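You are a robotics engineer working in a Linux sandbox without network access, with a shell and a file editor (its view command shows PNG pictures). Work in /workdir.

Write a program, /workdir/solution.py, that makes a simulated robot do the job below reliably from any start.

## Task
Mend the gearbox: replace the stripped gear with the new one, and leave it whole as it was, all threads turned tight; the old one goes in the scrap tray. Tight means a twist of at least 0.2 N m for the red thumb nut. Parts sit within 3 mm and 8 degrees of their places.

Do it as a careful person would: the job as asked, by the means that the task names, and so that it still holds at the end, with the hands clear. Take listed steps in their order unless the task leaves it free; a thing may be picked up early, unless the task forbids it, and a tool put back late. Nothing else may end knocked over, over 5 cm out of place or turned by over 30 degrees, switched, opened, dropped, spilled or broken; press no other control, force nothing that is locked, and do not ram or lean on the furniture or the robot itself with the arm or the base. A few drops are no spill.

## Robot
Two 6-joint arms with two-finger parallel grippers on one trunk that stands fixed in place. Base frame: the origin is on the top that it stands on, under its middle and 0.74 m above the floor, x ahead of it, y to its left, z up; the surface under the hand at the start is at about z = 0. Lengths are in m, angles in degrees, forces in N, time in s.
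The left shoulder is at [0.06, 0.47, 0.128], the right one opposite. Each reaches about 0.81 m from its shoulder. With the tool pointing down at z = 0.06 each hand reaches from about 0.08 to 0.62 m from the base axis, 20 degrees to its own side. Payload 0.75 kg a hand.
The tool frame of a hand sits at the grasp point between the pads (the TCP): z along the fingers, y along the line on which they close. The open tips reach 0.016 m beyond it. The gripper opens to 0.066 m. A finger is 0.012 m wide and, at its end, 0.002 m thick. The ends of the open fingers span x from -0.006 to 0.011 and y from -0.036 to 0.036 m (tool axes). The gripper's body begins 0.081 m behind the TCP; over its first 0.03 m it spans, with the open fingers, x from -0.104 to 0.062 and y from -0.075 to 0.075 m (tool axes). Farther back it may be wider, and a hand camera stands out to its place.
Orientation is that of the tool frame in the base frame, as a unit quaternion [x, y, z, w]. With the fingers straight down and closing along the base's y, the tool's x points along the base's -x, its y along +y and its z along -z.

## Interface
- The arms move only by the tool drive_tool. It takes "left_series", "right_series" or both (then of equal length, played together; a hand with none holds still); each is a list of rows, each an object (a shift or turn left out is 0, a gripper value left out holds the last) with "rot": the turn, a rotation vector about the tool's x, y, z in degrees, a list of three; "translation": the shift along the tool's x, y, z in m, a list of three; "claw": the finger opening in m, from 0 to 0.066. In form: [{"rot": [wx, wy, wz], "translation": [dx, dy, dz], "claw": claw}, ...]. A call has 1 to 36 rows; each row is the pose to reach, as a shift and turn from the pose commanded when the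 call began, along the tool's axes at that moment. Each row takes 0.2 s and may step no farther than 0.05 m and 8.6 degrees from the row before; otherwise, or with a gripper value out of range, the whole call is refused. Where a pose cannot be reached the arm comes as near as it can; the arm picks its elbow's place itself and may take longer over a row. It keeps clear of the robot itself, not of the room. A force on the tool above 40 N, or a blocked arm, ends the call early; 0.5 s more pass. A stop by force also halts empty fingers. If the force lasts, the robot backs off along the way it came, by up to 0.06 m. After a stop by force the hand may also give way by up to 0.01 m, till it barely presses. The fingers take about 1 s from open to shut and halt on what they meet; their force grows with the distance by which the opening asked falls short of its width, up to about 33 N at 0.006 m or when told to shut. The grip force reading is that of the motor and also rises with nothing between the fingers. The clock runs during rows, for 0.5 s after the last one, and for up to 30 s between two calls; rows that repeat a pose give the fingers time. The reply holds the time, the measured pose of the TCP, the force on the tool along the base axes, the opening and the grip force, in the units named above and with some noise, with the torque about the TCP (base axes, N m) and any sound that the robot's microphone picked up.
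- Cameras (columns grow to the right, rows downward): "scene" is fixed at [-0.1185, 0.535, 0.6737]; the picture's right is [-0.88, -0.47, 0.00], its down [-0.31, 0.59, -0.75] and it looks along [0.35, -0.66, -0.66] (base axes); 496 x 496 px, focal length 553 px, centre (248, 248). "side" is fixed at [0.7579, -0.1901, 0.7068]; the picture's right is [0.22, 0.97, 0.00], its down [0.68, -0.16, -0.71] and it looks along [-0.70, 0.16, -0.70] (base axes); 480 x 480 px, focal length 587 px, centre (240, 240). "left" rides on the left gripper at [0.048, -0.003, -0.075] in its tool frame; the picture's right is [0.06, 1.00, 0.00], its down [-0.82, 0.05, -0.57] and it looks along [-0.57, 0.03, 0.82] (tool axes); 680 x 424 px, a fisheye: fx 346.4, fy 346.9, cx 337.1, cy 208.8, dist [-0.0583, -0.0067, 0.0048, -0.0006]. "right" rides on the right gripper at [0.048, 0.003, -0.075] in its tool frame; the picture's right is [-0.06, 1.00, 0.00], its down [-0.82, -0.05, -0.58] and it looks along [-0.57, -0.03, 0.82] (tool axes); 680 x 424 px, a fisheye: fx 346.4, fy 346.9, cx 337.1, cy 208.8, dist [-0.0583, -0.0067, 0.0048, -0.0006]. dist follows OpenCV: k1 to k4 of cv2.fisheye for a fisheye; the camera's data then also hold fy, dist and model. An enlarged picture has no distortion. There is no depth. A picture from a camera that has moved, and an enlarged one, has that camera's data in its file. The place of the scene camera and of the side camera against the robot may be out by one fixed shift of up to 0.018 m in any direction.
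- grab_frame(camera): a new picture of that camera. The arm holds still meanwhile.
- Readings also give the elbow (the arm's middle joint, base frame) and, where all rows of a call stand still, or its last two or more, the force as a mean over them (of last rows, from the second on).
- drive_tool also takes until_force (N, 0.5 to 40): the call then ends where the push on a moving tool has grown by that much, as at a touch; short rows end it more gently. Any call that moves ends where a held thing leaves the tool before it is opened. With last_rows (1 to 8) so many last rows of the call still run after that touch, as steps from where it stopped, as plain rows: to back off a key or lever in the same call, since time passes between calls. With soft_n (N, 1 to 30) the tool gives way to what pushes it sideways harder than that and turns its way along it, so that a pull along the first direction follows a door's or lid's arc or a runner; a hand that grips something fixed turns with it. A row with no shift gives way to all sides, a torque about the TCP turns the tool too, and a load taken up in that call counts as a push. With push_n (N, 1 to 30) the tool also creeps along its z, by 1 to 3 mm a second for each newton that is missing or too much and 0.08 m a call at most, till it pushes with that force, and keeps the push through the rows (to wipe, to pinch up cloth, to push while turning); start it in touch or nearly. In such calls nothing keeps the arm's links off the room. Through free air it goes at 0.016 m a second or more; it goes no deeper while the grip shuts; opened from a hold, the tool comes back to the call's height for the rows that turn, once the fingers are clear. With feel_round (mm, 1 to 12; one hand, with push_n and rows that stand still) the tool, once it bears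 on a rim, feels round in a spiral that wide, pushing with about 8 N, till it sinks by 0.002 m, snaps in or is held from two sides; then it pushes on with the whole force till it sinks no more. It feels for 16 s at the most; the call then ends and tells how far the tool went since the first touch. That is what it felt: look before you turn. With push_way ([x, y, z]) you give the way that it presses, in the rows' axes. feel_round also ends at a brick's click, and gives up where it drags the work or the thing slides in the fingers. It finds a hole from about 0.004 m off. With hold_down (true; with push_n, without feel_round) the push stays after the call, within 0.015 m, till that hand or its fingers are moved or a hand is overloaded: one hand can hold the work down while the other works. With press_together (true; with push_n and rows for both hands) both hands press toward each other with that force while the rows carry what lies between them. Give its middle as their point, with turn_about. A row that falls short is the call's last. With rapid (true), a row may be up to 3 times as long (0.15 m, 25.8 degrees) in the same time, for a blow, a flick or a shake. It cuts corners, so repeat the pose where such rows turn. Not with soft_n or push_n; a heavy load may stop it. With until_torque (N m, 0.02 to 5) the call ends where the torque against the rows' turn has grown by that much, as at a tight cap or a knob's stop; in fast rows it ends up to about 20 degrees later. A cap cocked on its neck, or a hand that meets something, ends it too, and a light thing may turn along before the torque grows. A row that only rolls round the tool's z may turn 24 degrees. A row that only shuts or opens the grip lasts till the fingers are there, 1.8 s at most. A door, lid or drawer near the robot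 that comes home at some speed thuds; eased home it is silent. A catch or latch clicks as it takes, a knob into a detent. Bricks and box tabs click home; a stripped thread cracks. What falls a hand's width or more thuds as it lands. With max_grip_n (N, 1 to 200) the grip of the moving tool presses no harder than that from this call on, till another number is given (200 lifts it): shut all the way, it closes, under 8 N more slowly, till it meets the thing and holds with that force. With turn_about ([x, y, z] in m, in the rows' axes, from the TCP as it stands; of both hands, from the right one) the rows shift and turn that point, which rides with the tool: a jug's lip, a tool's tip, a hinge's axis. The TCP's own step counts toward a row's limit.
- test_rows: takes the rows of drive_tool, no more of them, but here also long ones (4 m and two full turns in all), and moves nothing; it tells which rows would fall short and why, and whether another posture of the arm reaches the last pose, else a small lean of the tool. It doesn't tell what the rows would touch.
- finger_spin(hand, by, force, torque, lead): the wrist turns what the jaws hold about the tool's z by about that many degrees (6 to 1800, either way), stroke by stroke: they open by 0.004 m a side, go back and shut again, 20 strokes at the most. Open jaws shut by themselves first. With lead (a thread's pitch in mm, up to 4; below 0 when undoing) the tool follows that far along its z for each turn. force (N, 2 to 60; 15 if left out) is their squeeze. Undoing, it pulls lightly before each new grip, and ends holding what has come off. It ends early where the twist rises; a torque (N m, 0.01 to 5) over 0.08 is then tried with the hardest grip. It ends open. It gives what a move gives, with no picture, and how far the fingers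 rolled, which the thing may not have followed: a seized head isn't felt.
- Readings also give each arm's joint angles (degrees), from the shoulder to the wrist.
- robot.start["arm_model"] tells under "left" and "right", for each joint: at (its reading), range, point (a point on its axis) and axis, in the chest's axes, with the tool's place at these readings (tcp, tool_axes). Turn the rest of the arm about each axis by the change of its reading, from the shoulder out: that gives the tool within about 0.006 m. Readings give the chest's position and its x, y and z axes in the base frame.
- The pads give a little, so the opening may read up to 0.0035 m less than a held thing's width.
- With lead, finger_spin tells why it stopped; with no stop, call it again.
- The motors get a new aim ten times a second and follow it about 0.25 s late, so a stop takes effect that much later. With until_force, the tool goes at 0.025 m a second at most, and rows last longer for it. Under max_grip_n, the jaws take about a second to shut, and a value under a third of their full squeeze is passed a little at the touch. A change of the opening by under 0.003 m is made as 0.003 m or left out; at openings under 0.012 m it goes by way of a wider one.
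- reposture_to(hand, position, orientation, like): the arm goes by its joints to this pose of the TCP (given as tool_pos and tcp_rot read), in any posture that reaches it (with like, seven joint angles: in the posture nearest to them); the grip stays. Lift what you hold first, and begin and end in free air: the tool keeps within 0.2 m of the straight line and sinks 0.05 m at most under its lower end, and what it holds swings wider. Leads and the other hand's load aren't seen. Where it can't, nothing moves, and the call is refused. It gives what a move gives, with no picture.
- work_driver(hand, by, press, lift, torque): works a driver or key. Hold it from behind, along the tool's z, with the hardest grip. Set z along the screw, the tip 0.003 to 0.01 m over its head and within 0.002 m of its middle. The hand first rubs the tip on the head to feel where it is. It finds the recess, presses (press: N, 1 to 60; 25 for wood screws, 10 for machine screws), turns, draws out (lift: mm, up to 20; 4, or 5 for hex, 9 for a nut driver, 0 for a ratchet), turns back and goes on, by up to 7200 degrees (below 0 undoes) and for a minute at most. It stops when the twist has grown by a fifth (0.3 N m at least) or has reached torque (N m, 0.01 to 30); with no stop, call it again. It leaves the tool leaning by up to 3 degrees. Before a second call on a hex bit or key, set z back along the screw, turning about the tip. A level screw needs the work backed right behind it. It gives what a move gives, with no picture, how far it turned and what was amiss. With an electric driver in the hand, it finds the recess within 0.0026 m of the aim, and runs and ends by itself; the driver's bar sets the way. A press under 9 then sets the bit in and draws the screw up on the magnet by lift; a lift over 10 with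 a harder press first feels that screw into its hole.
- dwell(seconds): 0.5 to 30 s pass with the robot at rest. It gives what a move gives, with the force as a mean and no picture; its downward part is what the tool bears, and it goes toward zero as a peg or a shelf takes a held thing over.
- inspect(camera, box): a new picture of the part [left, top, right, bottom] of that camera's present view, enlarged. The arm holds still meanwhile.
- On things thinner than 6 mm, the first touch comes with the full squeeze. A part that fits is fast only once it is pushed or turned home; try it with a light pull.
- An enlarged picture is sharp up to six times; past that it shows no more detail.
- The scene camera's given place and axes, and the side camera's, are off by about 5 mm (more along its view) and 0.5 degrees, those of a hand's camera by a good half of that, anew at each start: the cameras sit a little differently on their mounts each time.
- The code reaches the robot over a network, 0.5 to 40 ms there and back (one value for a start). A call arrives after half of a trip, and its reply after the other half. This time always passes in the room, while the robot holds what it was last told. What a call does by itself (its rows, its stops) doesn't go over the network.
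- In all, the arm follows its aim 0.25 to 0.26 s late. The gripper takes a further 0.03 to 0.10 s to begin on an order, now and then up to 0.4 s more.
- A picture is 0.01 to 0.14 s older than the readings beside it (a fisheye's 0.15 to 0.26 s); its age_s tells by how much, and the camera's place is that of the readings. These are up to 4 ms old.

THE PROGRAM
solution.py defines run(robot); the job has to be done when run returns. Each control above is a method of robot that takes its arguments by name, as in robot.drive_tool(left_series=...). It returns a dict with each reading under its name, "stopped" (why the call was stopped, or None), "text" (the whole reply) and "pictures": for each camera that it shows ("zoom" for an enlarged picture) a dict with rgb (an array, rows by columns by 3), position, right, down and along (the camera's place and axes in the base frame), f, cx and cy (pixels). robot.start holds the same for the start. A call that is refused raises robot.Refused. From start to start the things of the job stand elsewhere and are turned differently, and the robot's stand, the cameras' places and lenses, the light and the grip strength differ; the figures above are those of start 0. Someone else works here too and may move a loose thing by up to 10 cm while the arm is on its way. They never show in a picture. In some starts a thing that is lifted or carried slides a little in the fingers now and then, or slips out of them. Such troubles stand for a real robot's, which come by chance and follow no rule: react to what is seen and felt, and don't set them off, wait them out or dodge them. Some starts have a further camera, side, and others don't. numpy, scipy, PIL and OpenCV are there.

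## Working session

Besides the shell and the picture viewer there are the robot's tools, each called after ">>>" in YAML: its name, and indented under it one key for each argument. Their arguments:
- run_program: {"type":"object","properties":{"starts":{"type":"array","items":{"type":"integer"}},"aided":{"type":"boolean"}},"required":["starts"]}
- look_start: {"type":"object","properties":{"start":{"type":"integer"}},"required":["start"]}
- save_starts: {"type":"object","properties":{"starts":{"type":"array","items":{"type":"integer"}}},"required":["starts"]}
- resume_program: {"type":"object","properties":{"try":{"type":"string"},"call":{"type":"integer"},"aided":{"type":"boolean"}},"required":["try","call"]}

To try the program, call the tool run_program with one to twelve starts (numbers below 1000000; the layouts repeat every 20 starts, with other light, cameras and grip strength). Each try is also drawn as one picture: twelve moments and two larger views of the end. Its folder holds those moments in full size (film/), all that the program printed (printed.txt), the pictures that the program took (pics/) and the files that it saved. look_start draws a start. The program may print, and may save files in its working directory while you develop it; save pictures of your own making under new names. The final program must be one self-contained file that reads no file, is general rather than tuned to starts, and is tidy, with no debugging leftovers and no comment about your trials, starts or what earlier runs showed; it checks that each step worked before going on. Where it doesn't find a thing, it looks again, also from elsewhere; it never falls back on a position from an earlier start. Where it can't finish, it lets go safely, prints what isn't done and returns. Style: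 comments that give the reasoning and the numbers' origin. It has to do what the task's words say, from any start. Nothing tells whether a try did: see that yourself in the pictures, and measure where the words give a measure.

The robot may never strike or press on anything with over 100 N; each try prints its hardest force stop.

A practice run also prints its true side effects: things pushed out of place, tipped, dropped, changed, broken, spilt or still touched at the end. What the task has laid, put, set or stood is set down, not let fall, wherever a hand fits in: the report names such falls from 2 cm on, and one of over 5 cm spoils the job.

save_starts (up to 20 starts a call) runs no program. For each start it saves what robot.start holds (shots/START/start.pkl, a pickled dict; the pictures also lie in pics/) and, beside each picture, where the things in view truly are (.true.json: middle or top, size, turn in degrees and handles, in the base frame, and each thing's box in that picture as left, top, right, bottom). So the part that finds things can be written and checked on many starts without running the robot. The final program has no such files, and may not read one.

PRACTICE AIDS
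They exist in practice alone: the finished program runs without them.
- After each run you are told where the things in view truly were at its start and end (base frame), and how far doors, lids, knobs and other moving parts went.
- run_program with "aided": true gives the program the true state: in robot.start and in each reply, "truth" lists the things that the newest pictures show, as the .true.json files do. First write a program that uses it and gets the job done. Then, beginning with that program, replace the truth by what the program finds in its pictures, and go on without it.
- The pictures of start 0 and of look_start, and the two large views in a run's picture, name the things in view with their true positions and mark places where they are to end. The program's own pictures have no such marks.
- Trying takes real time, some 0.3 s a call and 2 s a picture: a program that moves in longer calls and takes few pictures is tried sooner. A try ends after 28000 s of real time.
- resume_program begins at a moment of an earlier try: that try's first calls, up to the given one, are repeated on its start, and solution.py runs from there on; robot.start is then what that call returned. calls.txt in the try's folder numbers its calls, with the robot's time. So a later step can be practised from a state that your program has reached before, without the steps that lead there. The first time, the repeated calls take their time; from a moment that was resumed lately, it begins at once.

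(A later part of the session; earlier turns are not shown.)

View /tmp/m.png

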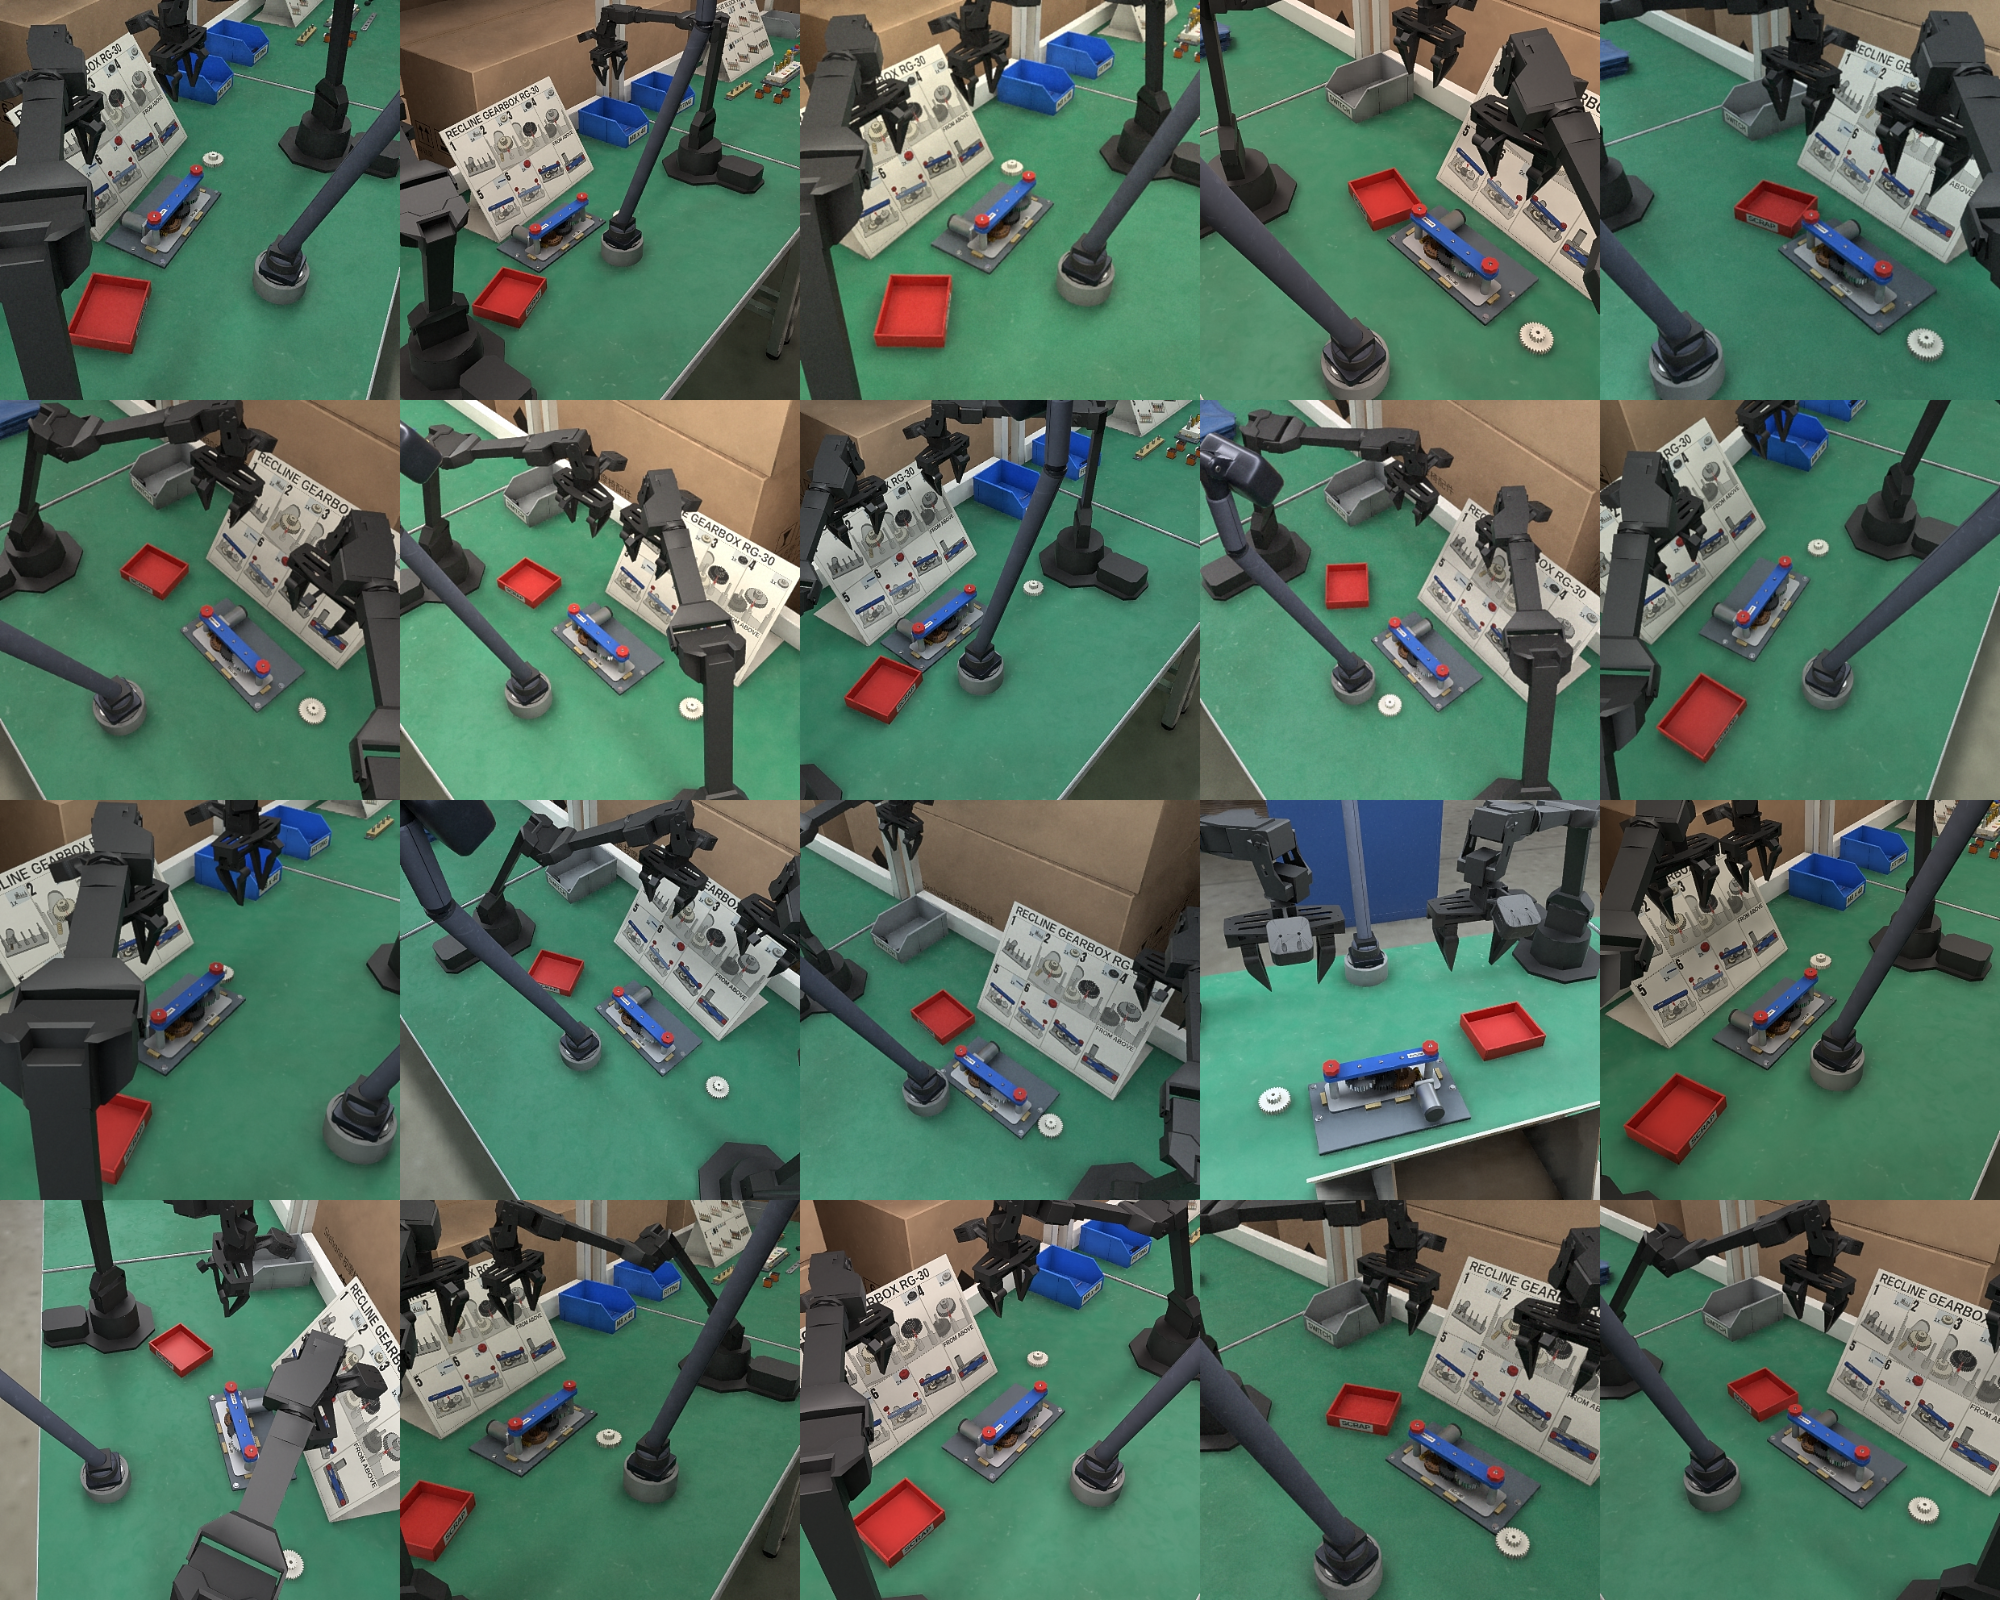

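```bash
cd /workdir; python3 -c "
import json,glob,pickle
for s in range(20):
    T={}
    for f in sorted(glob.glob(f'shots/{s}/pics/*.true.json')):
        d=json.load(open(f))['things']
        for t in d:
            if 'centre' not in t: continue
            k=t['name']
            T.setdefault(k,[])
            v=(*t['centre'][:2],t['yaw'])
            if v not in T[k]: T[k].append(v)
    d=pickle.load(open(f'shots/{s}/start.pkl','rb'))
    print(s,'br',T['bearing bridge'],'st',T.get('stripped gear'),'new',T['new gear'],'tray',T['scrap tray'],'leaf',T.get('leaflet'), len(d['pictures']), d['left_tool_pos'],d['right_tool_pos'], d['chest position'], [k for k in T if k not in ('bearing bridge','stripped gear','new gear','scrap tray','leaflet','gearbox case','middle gear','output gear','red thumb nut')])
"

```

```text
0 br [(0.25, -0.05, -90.0)] st [(0.25, -0.016, -90.0)] new [(0.281, -0.282, -120.0)] tray [(0.233, 0.209, -72.0)] leaf [(0.47, -0.124, -86.0)] 4 [0.33, 0.1291, 0.242] [0.3061, -0.179, 0.2426] [-0.0, 0.0001, 0.1279] []
1 br [(0.15, 0.05, -90.0)] st [(0.15, 0.084, -90.0)] new [(0.083, -0.117, 14.0)] tray [(0.093, 0.277, -73.0)] leaf None 4 [0.2698, 0.4006, 0.2898] [0.3959, -0.47, 0.205] [0.0001, 0.0001, 0.1281] ['parts bin', 'hex bolt', 'limit switch']
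2 br [(0.2, -0.05, -90.0)] st [(0.2, -0.016, -90.0)] new [(0.307, -0.239, 139.0)] tray [(0.209, 0.219, -57.0)] leaf [(0.464, -0.039, -90.0)] 4 [0.325, 0.1416, 0.2421] [0.3231, -0.1451, 0.2424] [-0.0002, -0.0, 0.128] ['parts bin']
3 br [(0.25, 0.05, -90.0)] st [(0.25, 0.084, -90.0)] new [(0.249, -0.145, -93.0)] tray [(0.27, 0.26, -105.0)] leaf [(0.487, 0.028, -93.0)] 4 [0.4009, 0.2905, 0.2424] [0.2887, -0.0245, 0.2401] [0.0001, 0.0, 0.128] ['parts bin', 'limit switch']
4 br [(0.3, 0.0, -90.0)] st [(0.3, 0.034, -90.0)] new [(0.295, -0.184, -100.0)] tray [(0.324, 0.216, -68.0)] leaf [(0.561, 0.115, -91.0)] 4 [0.3232, 0.1461, 0.2421] [0.3423, -0.0905, 0.2412] [-0.0001, -0.0, 0.128] []
5 br [(0.25, -0.05, -90.0)] st [(0.25, -0.016, -90.0)] new [(0.292, -0.244, 29.0)] tray [(0.261, 0.246, -73.0)] leaf [(0.494, -0.003, -88.0)] 4 [0.3404, 0.0995, 0.2625] [0.3127, -0.1674, 0.2425] [-0.0002, -0.0001, 0.1278] []
6 br [(0.2, 0.0, -90.0)] st [(0.2, 0.034, -90.0)] new [(0.249, -0.255, -145.0)] tray [(0.21, 0.286, -79.0)] leaf [(0.453, -0.069, -86.0)] 4 [0.2636, 0.1215, 0.29] [0.2829, -0.0647, 0.2803] [-0.0001, 0.0001, 0.128] []
7 br [(0.15, -0.05, -90.0)] st [(0.15, -0.016, -90.0)] new [(0.088, -0.306, 105.0)] tray [(0.131, 0.163, -76.0)] leaf [(0.375, -0.102, -85.0)] 4 [0.2873, 0.0437, 0.2773] [0.3277, -0.2606, 0.2436] [0.0001, -0.0001, 0.1281] ['parts bin', 'hex bolt']
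8 br [(0.15, -0.05, -90.0)] st [(0.15, -0.016, -90.0)] new [(0.032, -0.095, -27.0)] tray [(0.159, 0.248, -125.0)] leaf [(0.377, -0.105, -90.0)] 4 [0.3074, 0.1766, 0.2423] [0.3439, -0.0853, 0.2405] [0.0, 0.0002, 0.1278] ['parts bin', 'limit switch']
9 br [(0.2, -0.1, -90.0)] st [(0.2, -0.066, -90.0)] new [(0.186, -0.323, 93.0)] tray [(0.175, 0.174, -93.0)] leaf [(0.451, -0.12, -94.0)] 4 [0.2895, 0.0273, 0.2402] [0.2909, -0.3006, 0.2827] [-0.0, -0.0001, 0.128] []
10 br [(0.35, -0.05, -90.0)] st [(0.35, -0.016, -90.0)] new [(0.391, -0.213, 148.0)] tray [(0.306, 0.227, -72.0)] leaf [(0.605, -0.066, -90.0)] 4 [0.335, 0.1171, 0.2414] [0.3126, -0.1668, 0.2427] [-0.0, 0.0001, 0.128] []
11 br [(0.15, -0.05, -90.0)] st [(0.15, -0.016, -90.0)] new [(0.183, -0.276, -41.0)] tray [(0.094, 0.231, -59.0)] leaf [(0.386, 0.005, -93.0)] 4 [0.287, 0.0457, 0.2751] [0.3017, -0.1857, 0.2924] [-0.0, 0.0, 0.1281] []Traceback (most recent call last):
  File "<string>", line 14, in <module>
    print(s,'br',T['bearing bridge'],'st',T.get('stripped gear'),'new',T['new gear'],'tray',T['scrap tray'],'leaf',T.get('leaflet'), len(d['pictures']), d['left_tool_pos'],d['right_tool_pos'], d['chest position'], [k for k in T if k not in ('bearing bridge','stripped gear','new gear','scrap tray','leaflet','gearbox case','middle gear','output gear','red thumb nut')])
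                                                                                            ~^^^^^^^^^^^^^^
KeyError: 'scrap tray'
```

```bash
cd /workdir; python3 -c "
import json,glob,pickle
for s in range(12,20):
    T={}
    for f in sorted(glob.glob(f'shots/{s}/pics/*.true.json')):
        d=json.load(open(f))['things']
        for t in d:
            if 'centre' not in t: continue
            k=t['name']
            T.setdefault(k,[])
            v=(*t['centre'][:2],t['yaw'])
            if v not in T[k]: T[k].append(v)
    d=pickle.load(open(f'shots/{s}/start.pkl','rb'))
    print(s,'br',T['bearing bridge'],'st',T.get('stripped gear'),'new',T.get('new gear'),'tray',T.get('scrap tray'),'leaf',T.get('leaflet'), len(d['pictures']), d['left_tool_pos'],d['right_tool_pos'], d['chest position'])
"
cat > solution.py <<'E'
import numpy as np
def run(robot):
    for b in ([150,200,280,320],):
        robot.inspect(camera='scene',box=b)
    r=robot.inspect(camera='side',box=[165,265,335,410])
    r=robot.inspect(camera='side',box=[60,345,130,410])
    r=robot.inspect(camera='right',box=[200,100,620,424])
    r=robot.inspect(camera='right',box=[190,0,290,80])
    print(r['text'])
    print({k:(v if k!='rgb' else v.shape) for k,v in r['pictures']['zoom'].items()})
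    print(robot.start.get('truth'))
    print([a for a in dir(robot)])
E
```

```text
12 br [(0.1, -0.1, -90.0)] st [(0.1, -0.066, -90.0)] new [(0.12, -0.255, 164.0)] tray None leaf [(0.36, -0.117, -91.0)] 4 [0.3968, 0.4695, 0.2743] [0.3077, -0.3422, 0.2783] [-0.0002, 0.0001, 0.1281]
13 br [(0.35, -0.05, -90.0)] st [(0.35, -0.016, -90.0)] new [(0.326, -0.234, -116.0)] tray [(0.276, 0.212, -87.0)] leaf [(0.583, 0.023, -89.0)] 4 [0.3391, 0.1029, 0.2407] [0.3136, -0.165, 0.2429] [-0.0001, 0.0001, 0.128]
14 br [(0.15, -0.05, -90.0)] st [(0.15, -0.016, -90.0)] new [(0.215, -0.277, 58.0)] tray [(0.161, 0.251, -84.0)] leaf [(0.403, -0.063, -88.0)] 4 [0.2837, 0.0617, 0.2857] [0.3131, -0.1657, 0.2422] [0.0001, -0.0, 0.1281]
15 br [(0.3, 0.05, -90.0)] st [(0.3, 0.084, -90.0)] new [(0.326, -0.243, 85.0)] tray [(0.218, 0.332, -59.0)] leaf [(0.531, 0.028, -91.0)] 4 [0.2948, 0.1976, 0.2841] [0.3427, -0.09, 0.2411] [0.0, -0.0001, 0.128]
16 br [(0.25, 0.0, -90.0)] st [(0.25, 0.034, -90.0)] new [(0.135, -0.064, 120.0)] tray [(0.258, 0.302, -73.0)] leaf [(0.515, -0.076, -90.0)] 4 [0.2849, 0.2112, 0.3119] [0.3496, -0.0578, 0.2399] [-0.0002, 0.0, 0.128]
17 br [(0.2, 0.0, -90.0)] st [(0.2, 0.034, -90.0)] new [(0.311, -0.231, -19.0)] tray [(0.231, 0.303, -93.0)] leaf [(0.46, 0.076, -91.0)] 4 [0.3546, 0.2223, 0.2422] [0.2799, -0.0741, 0.2722] [0.0002, 0.0001, 0.1279]
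18 br [(0.25, 0.0, -90.0)] st [(0.25, 0.034, -90.0)] new [(0.211, -0.153, 7.0)] tray [(0.276, 0.252, -63.0)] leaf [(0.509, 0.016, -92.0)] 4 [0.3045, 0.1815, 0.2427] [0.3386, -0.1045, 0.2409] [-0.0, -0.0, 0.1279]
19 br [(0.2, -0.1, -90.0)] st [(0.2, -0.066, -90.0)] new [(0.229, -0.307, -119.0)] tray [(0.246, 0.138, -97.0)] leaf [(0.447, -0.171, -93.0)] 4 [0.2895, 0.0212, 0.2413] [0.3896, -0.3332, 0.2738] [-0.0001, -0.0001, 0.128]
```

>>> run_program:
  starts: [0]
  aided: true

```text
start 0: the program ran to its end; ended at 0 s after 5 calls; force stops 0; side effects: none; picture: runs/002_start0/film.png
truly, at the start (base frame, m): new gear middle [0.281, -0.282, 0.011], turned -120.0 degrees; middle gear middle [0.25, -0.052, 0.042], turned -90.0 degrees; output gear middle [0.25, -0.088, 0.053], turned -90.0 degrees; bearing bridge middle [0.25, -0.05, 0.07], turned -90.0 degrees; red thumb nut middle [0.25, 0.034, 0.081], turned -90.0 degrees; red thumb nut middle [0.25, -0.134, 0.081], turned -90.0 degrees; stripped gear middle [0.25, -0.016, 0.031], turned -90.0 degrees; scrap tray top [0.233, 0.209, 0.004], turned -72.0 degrees; leaflet middle [0.47, -0.124, 0.133], turned -86.0 degrees; scrap tray middle [0.233, 0.209, 0.015], turned -72.0 degrees; gearbox case middle [0.281, -0.05, 0.05], turned -90.0 degrees
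truly, at the end (base frame, m): new gear middle [0.281, -0.282, 0.011], turned -120.0 degrees; middle gear middle [0.25, -0.052, 0.042], turned -90.0 degrees; output gear middle [0.25, -0.088, 0.053], turned -90.0 degrees; bearing bridge middle [0.25, -0.05, 0.07], turned -90.0 degrees; red thumb nut middle [0.25, 0.034, 0.081], turned -90.0 degrees; red thumb nut middle [0.25, -0.134, 0.081], turned -90.0 degrees; stripped gear middle [0.25, -0.016, 0.031], turned -90.0 degrees; scrap tray top [0.233, 0.209, 0.004], turned -72.0 degrees; leaflet middle [0.47, -0.124, 0.133], turned -86.0 degrees; scrap tray middle [0.233, 0.209, 0.015], turned -72.0 degrees; gearbox case middle [0.281, -0.05, 0.05], turned -90.0 degrees
4.83 times; it has an f, cx and cy of its own
{'position': array([ 0.2588, -0.1745,  0.3174]), 'right': array([ 0.0572,  0.9983, -0.0074]), 'down': array([ 0.821 , -0.0428,  0.5694]), 'along': array([ 0.5681, -0.0387, -0.8221]), 'f': 1672.6, 'cx': 922.7, 'cy': 1325.1, 'age_s': 0.242, 'rgb': (680, 680, 3)}
[{'name': 'new gear', 'centre': [0.281, -0.282, 0.011], 'size': [0.05, 0.05, 0.022], 'yaw': -120.0, 'tilt': 0, 'foot_top_z': [0.0, 0.022]}, {'name': 'middle gear', 'centre': [0.25, -0.052, 0.042], 'size': [0.05, 0.05, 0.022], 'yaw': -90.0, 'tilt': 0, 'foot_top_z': [0.031, 0.053]}, {'name': 'output gear', 'centre': [0.25, -0.088, 0.053], 'size': [0.05, 0.05, 0.022], 'yaw': -90.0, 'tilt': 0, 'foot_top_z': [0.042, 0.064]}, {'name': 'bearing bridge', 'centre': [0.25, -0.05, 0.07], 'size': [0.196, 0.03, 0.009], 'yaw': -90.0, 'tilt': 0, 'foot_top_z': [0.065, 0.074]}, {'name': 'red thumb nut', 'centre': [0.25, 0.034, 0.081], 'size': [0.028, 0.028, 0.015], 'yaw': -90.0, 'tilt': 0, 'foot_top_z': [0.074, 0.089]}, {'name': 'red thumb nut', 'centre': [0.25, -0.134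, 0.081], 'size': [0.028, 0.028, 0.015], 'yaw': -90.0, 'tilt': 0, 'foot_top_z': [0.074, 0.089]}, {'name': 'stripped gear', 'centre': [0.25, -0.016, 0.031], 'size': [0.05, 0.05, 0.022], 'yaw': -90.0, 'tilt': 0, 'foot_top_z': [0.02, 0.042]}, {'name': 'scrap tray', 'top': [0.233, 0.209, 0.004], 'size': [0.118, 0.098], 'yaw': -72.0}, {'name': 'leaflet', 'centre': [0.47, -0.124, 0.133], 'size': [0.42, 0.193, 0.265], 'yaw': -86.0, 'tilt': 0, 'foot_top_z': [0.0, 0.265]}, {'name': 'scrap tray', 'centre': [0.233, 0.209, 0.015], 'size': [0.13, 0.11, 0.03], 'yaw': -72.0, 'tilt': 0, 'foot_top_z': [0.0, 0.03]}, {'name': 'gearbox case', 'centre': [0.281, -0.05, 0.05], 'size': [0.196, 0.126, 0.084], 'yaw': -90.0, 'tilt': 0, 'foot_top_z': [0.008, 0.092]}]
['Refused', '__class__', '__delattr__', '__dict__', '__dir__', '__doc__', '__eq__', '__firstlineno__', '__format__', '__ge__', '__getattr__', '__getattribute__', '__getstate__', '__gt__', '__hash__', '__init__', '__init_subclass__', '__le__', '__lt__', '__module__', '__ne__', '__new__', '__reduce__', '__reduce_ex__', '__repr__', '__setattr__', '__sizeof__', '__static_attributes__', '__str__', '__subclasshook__', '__weakref__', '_answer', '_n', 'start']
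```

```bash
cd /workdir; ls -R runs/002_start0; cat runs/002_start0/calls.txt; python3 -c "
import cv2,glob,numpy as np
fs=sorted(glob.glob('runs/002_start0/pics/*zoom*.png'))
ims=[cv2.imread(f) for f in fs]
print([i.shape for i in ims])
ims=[cv2.resize(i,(680,680)) for i in ims]
cv2.imwrite('/tmp/m.png',np.vstack([np.hstack(ims[:2]),np.hstack(ims[3:5])]))
"
```

```text
runs/002_start0:
calls.txt
film
film.png
pics
printed.txt
solution.py

runs/002_start0/film:
00_0s.png
01_0s.png
02_0s.png
03_0s.png
04_0s.png
05_0s.png
06_0s.png
07_0s.png
08_0s.png
09_0s.png
10_0s.png
11_0s.png

runs/002_start0/pics:
000_left.json
000_left.png
000_right.json
000_right.png
000_scene.json
000_scene.png
000_side.json
000_side.png
001_zoom.json
001_zoom.png
002_zoom.json
002_zoom.png
003_zoom.json
003_zoom.png
004_zoom.json
004_zoom.png
005_zoom.json
005_zoom.png
1 0.1 s inspect
2 0.1 s inspect
3 0.2 s inspect
4 0.2 s inspect
5 0.3 s inspect
[(496, 496, 3), (480, 480, 3), (480, 480, 3), (680, 680, 3), (680, 680, 3)]
```

View /tmp/m.png

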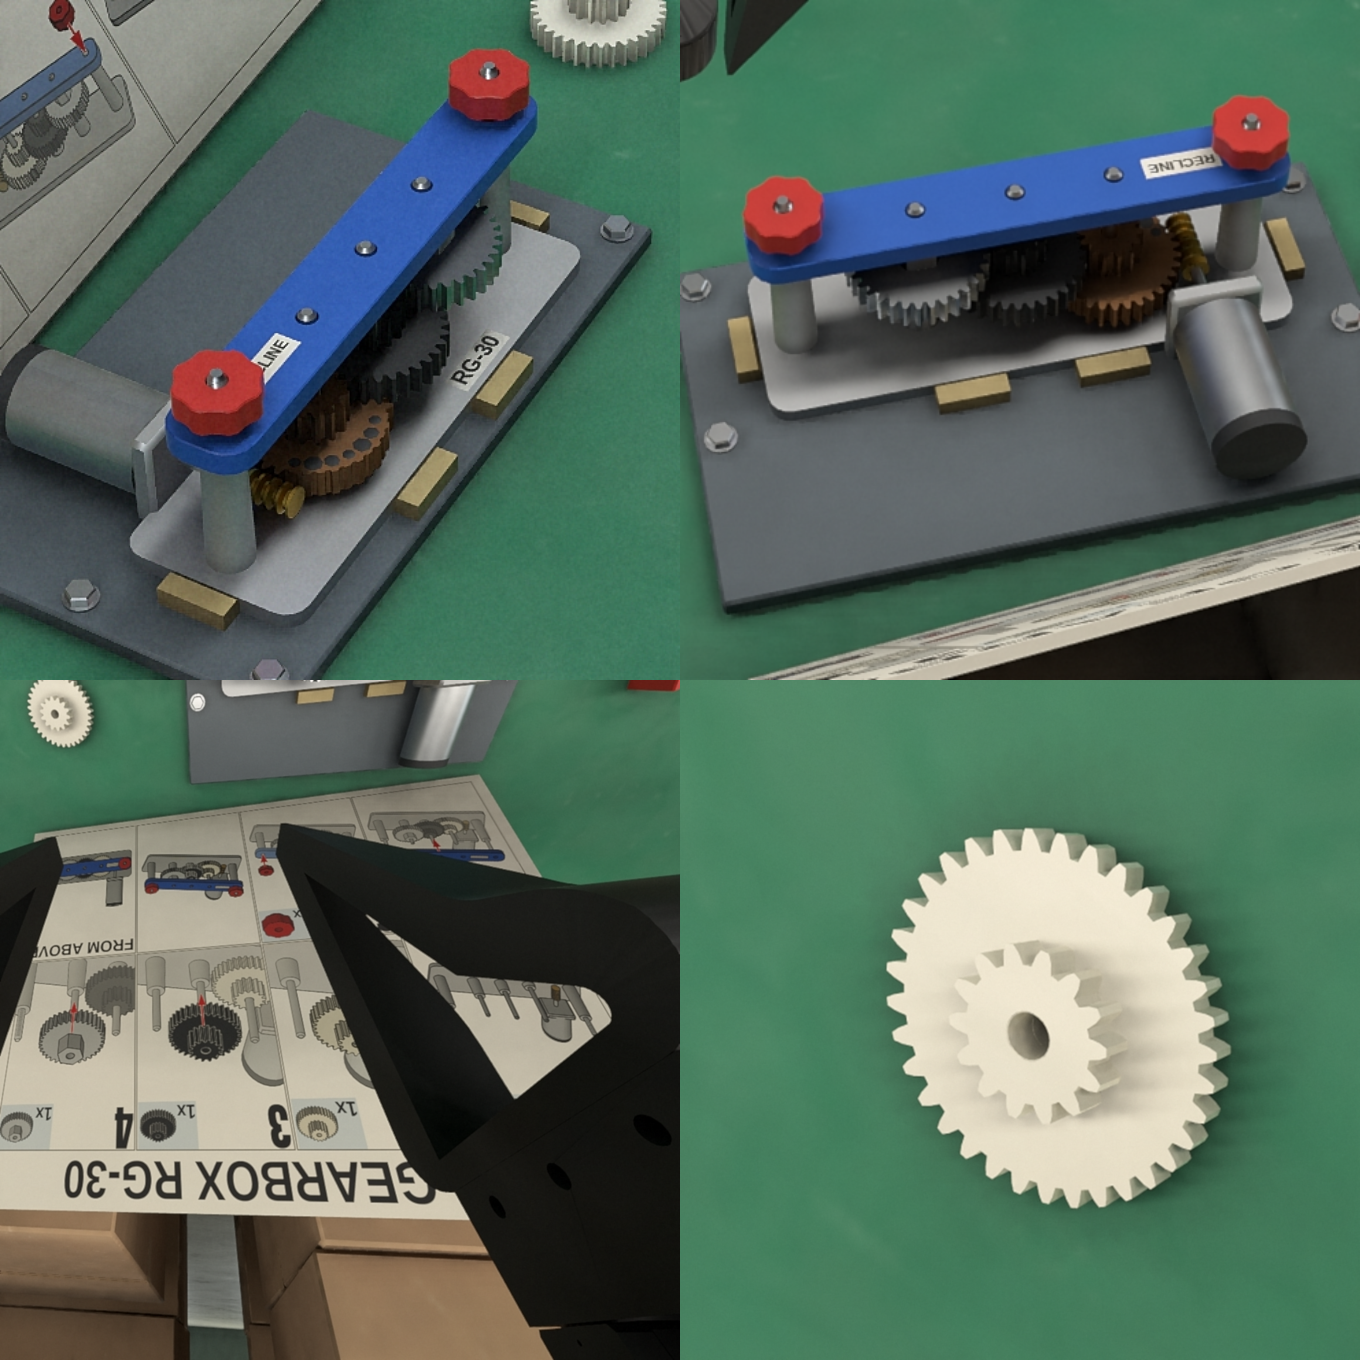

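```bash
cd /workdir; cat > solution.py <<'E'
import numpy as np
def run(robot):
    robot.inspect(camera='scene',box=[215,120,335,240])
    robot.inspect(camera='scene',box=[310,150,430,270])
    robot.inspect(camera='scene',box=[215,200,335,320])
    robot.inspect(camera='scene',box=[310,250,430,370])
E
```

```text
(no output)
```

>>> run_program:
  starts: [12]

```text
start 12: the program ran to its end; ended at 0 s after 4 calls; force stops 0; side effects: none; picture: runs/003_start12/film.png
truly, at the start (base frame, m): new gear middle [0.12, -0.255, 0.011], turned 164.0 degrees; middle gear middle [0.1, -0.102, 0.042], turned -90.0 degrees; output gear middle [0.1, -0.138, 0.053], turned -90.0 degrees; bearing bridge middle [0.1, -0.1, 0.07], turned -90.0 degrees; red thumb nut middle [0.1, -0.016, 0.081], turned -90.0 degrees; red thumb nut middle [0.1, -0.184, 0.081], turned -90.0 degrees; stripped gear middle [0.1, -0.066, 0.031], turned -90.0 degrees; scrap tray top [0.182, 0.135, 0.004], turned -96.0 degrees; parts bin middle [0.35, 0.45, 0.043], turned -92.0 degrees; limit switch middle [0.422, 0.405, 0.013], turned -89.0 degrees; limit switch middle [0.334, 0.409, 0.013], turned -94.0 degrees; limit switch middle [0.278, 0.495, 0.013], turned -90.0 degrees; limit switch middle [0.275, 0.41, 0.013], turned -93.0 degrees; leaflet middle [0.36, -0.117, 0.133], turned -91.0 degrees; hex bolt middle [0.337, -0.616, 0.009], turned -90.0 degrees; hex bolt middle [0.36, -0.616, 0.009], turned -86.0 degrees
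truly, at the end (base frame, m): new gear middle [0.12, -0.255, 0.011], turned 164.0 degrees; middle gear middle [0.1, -0.102, 0.042], turned -90.0 degrees; output gear middle [0.1, -0.138, 0.053], turned -90.0 degrees; bearing bridge middle [0.1, -0.1, 0.07], turned -90.0 degrees; red thumb nut middle [0.1, -0.016, 0.081], turned -90.0 degrees; red thumb nut middle [0.1, -0.184, 0.081], turned -90.0 degrees; stripped gear middle [0.1, -0.066, 0.031], turned -90.0 degrees; scrap tray top [0.182, 0.135, 0.004], turned -96.0 degrees; parts bin middle [0.35, 0.45, 0.043], turned -92.0 degrees; limit switch middle [0.422, 0.405, 0.013], turned -89.0 degrees; limit switch middle [0.334, 0.409, 0.013], turned -94.0 degrees; limit switch middle [0.278, 0.495, 0.013], turned -90.0 degrees; limit switch middle [0.275, 0.41, 0.013], turned -93.0 degrees; leaflet middle [0.36, -0.117, 0.133], turned -91.0 degrees; hex bolt middle [0.337, -0.616, 0.009], turned -90.0 degrees; hex bolt middle [0.36, -0.616, 0.009], turned -86.0 degrees
```

```bash
cd /workdir; python3 -c "
import cv2,glob,numpy as np
fs=sorted(glob.glob('runs/003_start12/pics/*zoom*.png'))
ims=[cv2.imread(f) for f in fs]
cv2.imwrite('/tmp/m.png',np.vstack([np.hstack(ims[:2]),np.hstack(ims[2:4])]))
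"
```

```text
(no output)
```

View /tmp/m.png

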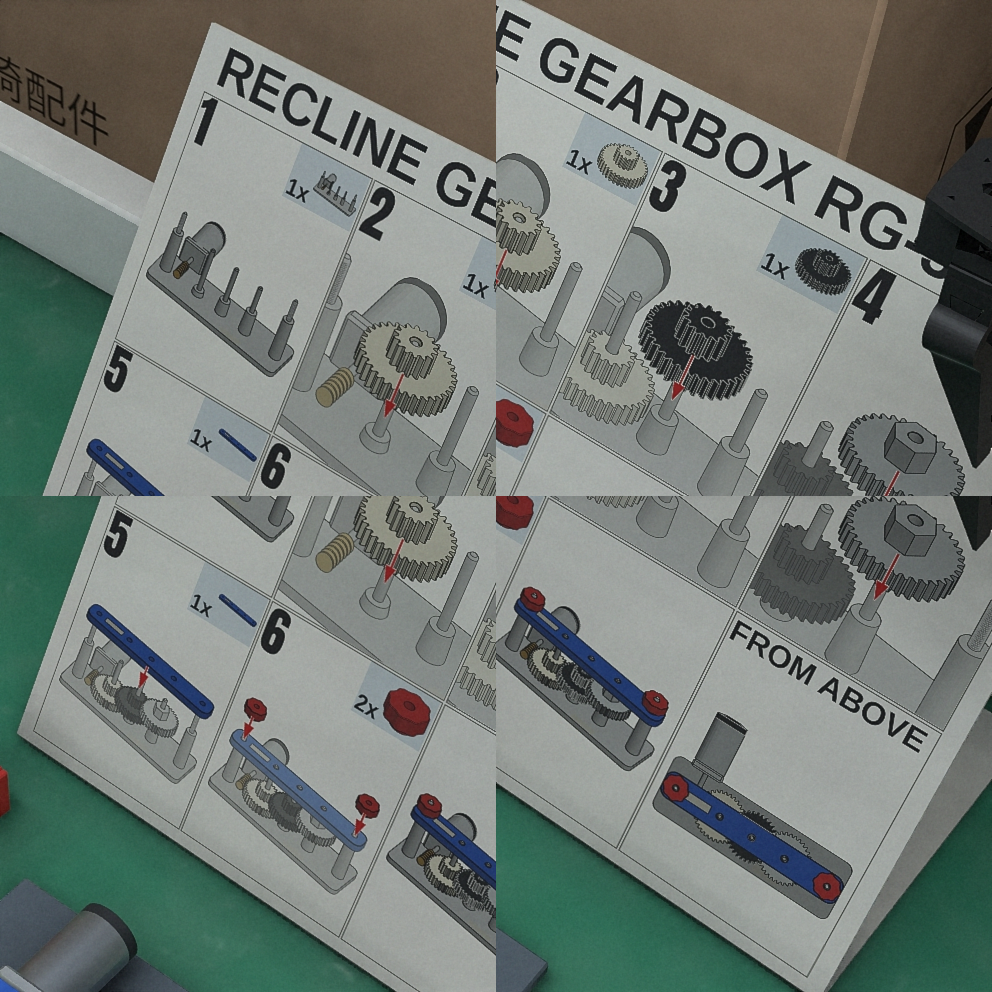

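```bash
mkdir -p /workdir/dev; cd /workdir; cat > dev/base0.py <<'E'
import time, pickle
import numpy as np, cv2
from scipy.spatial.transform import Rotation as Rot
np.set_printoptions(precision=4,suppress=True,linewidth=200)
def down(yaw=0):
    return Rot.from_euler('z',yaw,degrees=True).as_matrix()@np.diag([-1.,1,-1])
class Arm:
    def __init__(s,robot,side):
        s.r=robot; s.side=side; s.upd(robot.start); s.cp=s.p.copy(); s.cR=s.R.copy()
    def upd(s,r):
        s.last=r
        s.p=np.array(r[s.side+'_tool_pos']); s.R=Rot.from_quat(r[s.side+'_tcp_rot']).as_matrix()
    def go(s,p,R=None,claw=None,step=0.03,hold=0,show=True,**kw):
        R=s.cR if R is None else R
        d=s.cR.T@(np.array(p)-s.cp); w=Rot.from_matrix(s.cR.T@R).as_rotvec(degrees=True)
        n=int(max(1,np.ceil(np.linalg.norm(d)/step),np.ceil(np.linalg.norm(w)/8)))
        rows=[dict(translation=(d*min(k,n)/n).tolist(),rot=(w*min(k,n)/n).tolist()) for k in range(1,n+1+hold)]
        if claw is not None:
            for r in rows: r['claw']=claw
        t=time.time()
        r=s.r.drive_tool(**{s.side+'_series':rows},**kw)
        s.cp=np.array(p,float); s.cR=R; s.upd(r)
        if show: print(f"t={r['clock']} real {time.time()-t:.1f} cmd",s.cp,'err mm',(s.p-s.cp)*1e3,'rot',Rot.from_matrix(s.R@R.T).as_rotvec(degrees=True).round(2),'F',r[s.side+'_force'],'w',r[s.side+'_width'],r['stopped'],list(r['pictures']))
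        return r
E
cat dev/base0.py > solution.py; cat >> solution.py <<'E'
def run(robot):
    a=Arm(robot,'right')
    r=a.go([0.25,-0.134,0.20],down())
    print(r['text']); print(r.keys())
    r=robot.dwell(seconds=1); print(r['text'])
    a.go([0.25,-0.134,0.15],hold=2)
    for i in range(6): a.go(a.cp+[0.001,0,0])
    for i in range(6): a.go(a.cp+[-0.001,0,0])
    for i in range(6): a.go(a.cp+[0,0.001,0])
    for i in range(6): a.go(a.cp+[0,-0.001,0])
    for i in range(6): a.go(a.cp+[0,0,0.001])
    for i in range(6): a.go(a.cp+[0,0,-0.001])
    t=time.time(); r=robot.grab_frame(camera='right'); print(time.time()-t, r['text'])
    t=time.time(); r=robot.inspect(camera='right',box=[200,0,480,280]); print(time.time()-t)
    print(robot.test_rows(right_series=[dict(translation=[0,0.3,0])]))
E
```

```text
(no output)
```

>>> run_program:
  starts: [0]

```text
start 0: the program ran to its end; ended at 31 s after 42 calls; force stops 0; side effects: none; picture: runs/004_start0/film.png
truly, at the start (base frame, m): new gear middle [0.281, -0.282, 0.011], turned -120.0 degrees; middle gear middle [0.25, -0.052, 0.042], turned -90.0 degrees; output gear middle [0.25, -0.088, 0.053], turned -90.0 degrees; bearing bridge middle [0.25, -0.05, 0.07], turned -90.0 degrees; red thumb nut middle [0.25, 0.034, 0.081], turned -90.0 degrees; red thumb nut middle [0.25, -0.134, 0.081], turned -90.0 degrees; stripped gear middle [0.25, -0.016, 0.031], turned -90.0 degrees; scrap tray top [0.233, 0.209, 0.004], turned -72.0 degrees; leaflet middle [0.47, -0.124, 0.133], turned -86.0 degrees; scrap tray middle [0.233, 0.209, 0.015], turned -72.0 degrees; gearbox case middle [0.281, -0.05, 0.05], turned -90.0 degrees
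truly, at the end (base frame, m): new gear middle [0.281, -0.282, 0.011], turned -120.0 degrees; middle gear middle [0.25, -0.052, 0.042], turned -90.0 degrees; output gear middle [0.25, -0.088, 0.053], turned -90.0 degrees; bearing bridge middle [0.25, -0.05, 0.07], turned -90.0 degrees; red thumb nut middle [0.25, 0.034, 0.081], turned -90.0 degrees; red thumb nut middle [0.25, -0.134, 0.081], turned -90.0 degrees; stripped gear middle [0.25, -0.016, 0.031], turned -90.0 degrees; scrap tray top [0.233, 0.209, 0.004], turned -72.0 degrees; gearbox case middle [0.281, -0.05, 0.05], turned -90.0 degrees; leaflet middle [0.47, -0.124, 0.133], turned -86.0 degrees; scrap tray middle [0.233, 0.209, 0.015], turned -72.0 degrees
 cmd [ 0.25 -0.13  0.15] err mm [0.2 0.2 1.2] rot [ 0.11 -0.34  0.11] F [-2.4, -4.4, -1.5] w 0.066 None []
t=19.8 real 0.6 cmd [ 0.25  -0.131  0.15 ] err mm [0.2 1.2 1.2] rot [ 0.11 -0.34  0.11] F [-0.8, 0.0, -0.6] w 0.066 None []
t=20.5 real 0.6 cmd [ 0.25  -0.132  0.15 ] err mm [0.8 1.6 1.3] rot [ 0.11 -0.34  0.  ] F [1.4, 3.1, 2.7] w 0.066 None []
t=21.3 real 0.6 cmd [ 0.25  -0.133  0.15 ] err mm [0.7 2.2 0.2] rot [ 0.   -0.34  0.  ] F [2.6, 5.5, 2.6] w 0.066 None []
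t=22.0 real 1.1 cmd [ 0.25  -0.134  0.15 ] err mm [ 0.6  2.2 -0.2] rot [-0.11 -0.34  0.  ] F [1.7, 5.5, 3.2] w 0.066 None []
t=22.8 real 0.7 cmd [ 0.25  -0.134  0.151] err mm [ 0.6  2.1 -1.4] rot [-0.23 -0.34  0.  ] F [2.4, 4.6, 1.0] w 0.066 None []
t=23.5 real 0.7 cmd [ 0.25  -0.134  0.152] err mm [ 0.5  1.9 -2.4] rot [-0.23 -0.34  0.  ] F [2.0, 2.9, -0.6] w 0.066 None []
t=24.3 real 0.6 cmd [ 0.25  -0.134  0.153] err mm [ 0.5  1.8 -3.4] rot [-0.23 -0.34  0.  ] F [0.6, 2.9, -0.2] w 0.066 None []
t=25.0 real 0.6 cmd [ 0.25  -0.134  0.154] err mm [ 0.1  0.9 -4.5] rot [-0.34 -0.11  0.  ] F [0.5, 1.8, -1.7] w 0.066 None []
t=25.8 real 0.7 cmd [ 0.25  -0.134  0.155] err mm [ 0.1  0.8 -5.4] rot [-0.46 -0.11  0.  ] F [0.9, 2.5, -1.0] w 0.066 None []
t=26.5 real 0.6 cmd [ 0.25  -0.134  0.156] err mm [-0.6  0.2 -6.1] rot [-0.69  0.    0.  ] F [-0.6, -0.5, -3.3] w 0.066 None []
t=27.3 real 1.0 cmd [ 0.25  -0.134  0.155] err mm [-0.6  0.2 -5. ] rot [-0.69  0.    0.  ] F [1.1, 2.6, -1.0] w 0.066 None []
t=28.0 real 0.5 cmd [ 0.25  -0.134  0.154] err mm [-0.5  0.1 -4. ] rot [-0.69  0.    0.  ] F [2.2, 5.0, 1.3] w 0.066 None []
t=28.8 real 0.6 cmd [ 0.25  -0.134  0.153] err mm [-0.5  0.1 -3. ] rot [-0.57  0.    0.  ] F [3.0, 5.5, 3.3] w 0.066 None []
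t=29.5 real 0.5 cmd [ 0.25  -0.134  0.152] err mm [-0.2  0.6 -2.2] rot [-0.46 -0.11  0.  ] F [3.5, 6.1, 4.5] w 0.066 None []
t=30.3 real 0.5 cmd [ 0.25  -0.134  0.151] err mm [ 0.2  0.4 -2.1] rot [-0.34 -0.23  0.  ] F [4.0, 7.1, 2.6] w 0.066 None []
t=31.0 real 0.5 cmd [ 0.25  -0.134  0.15 ] err mm [-0.1  0.3 -1.7] rot [-0.34 -0.23  0.  ] F [4.5, 6.6, 3.1] w 0.066 None []
1.5001614093780518 taken
1.4140703678131104
{'stopped': None, 'text': 'right hand would fall short: row 1 (row 1: the arm is stretched; short by 0.106 m and 0.0 degrees; no clear posture reaches the last pose from here)', 'right hand would fall short': 'row 1 (row 1: the arm is stretched; short by 0.106 m and 0.0 degrees; no clear posture reaches the last pose from here)', 'pictures': {}}
```

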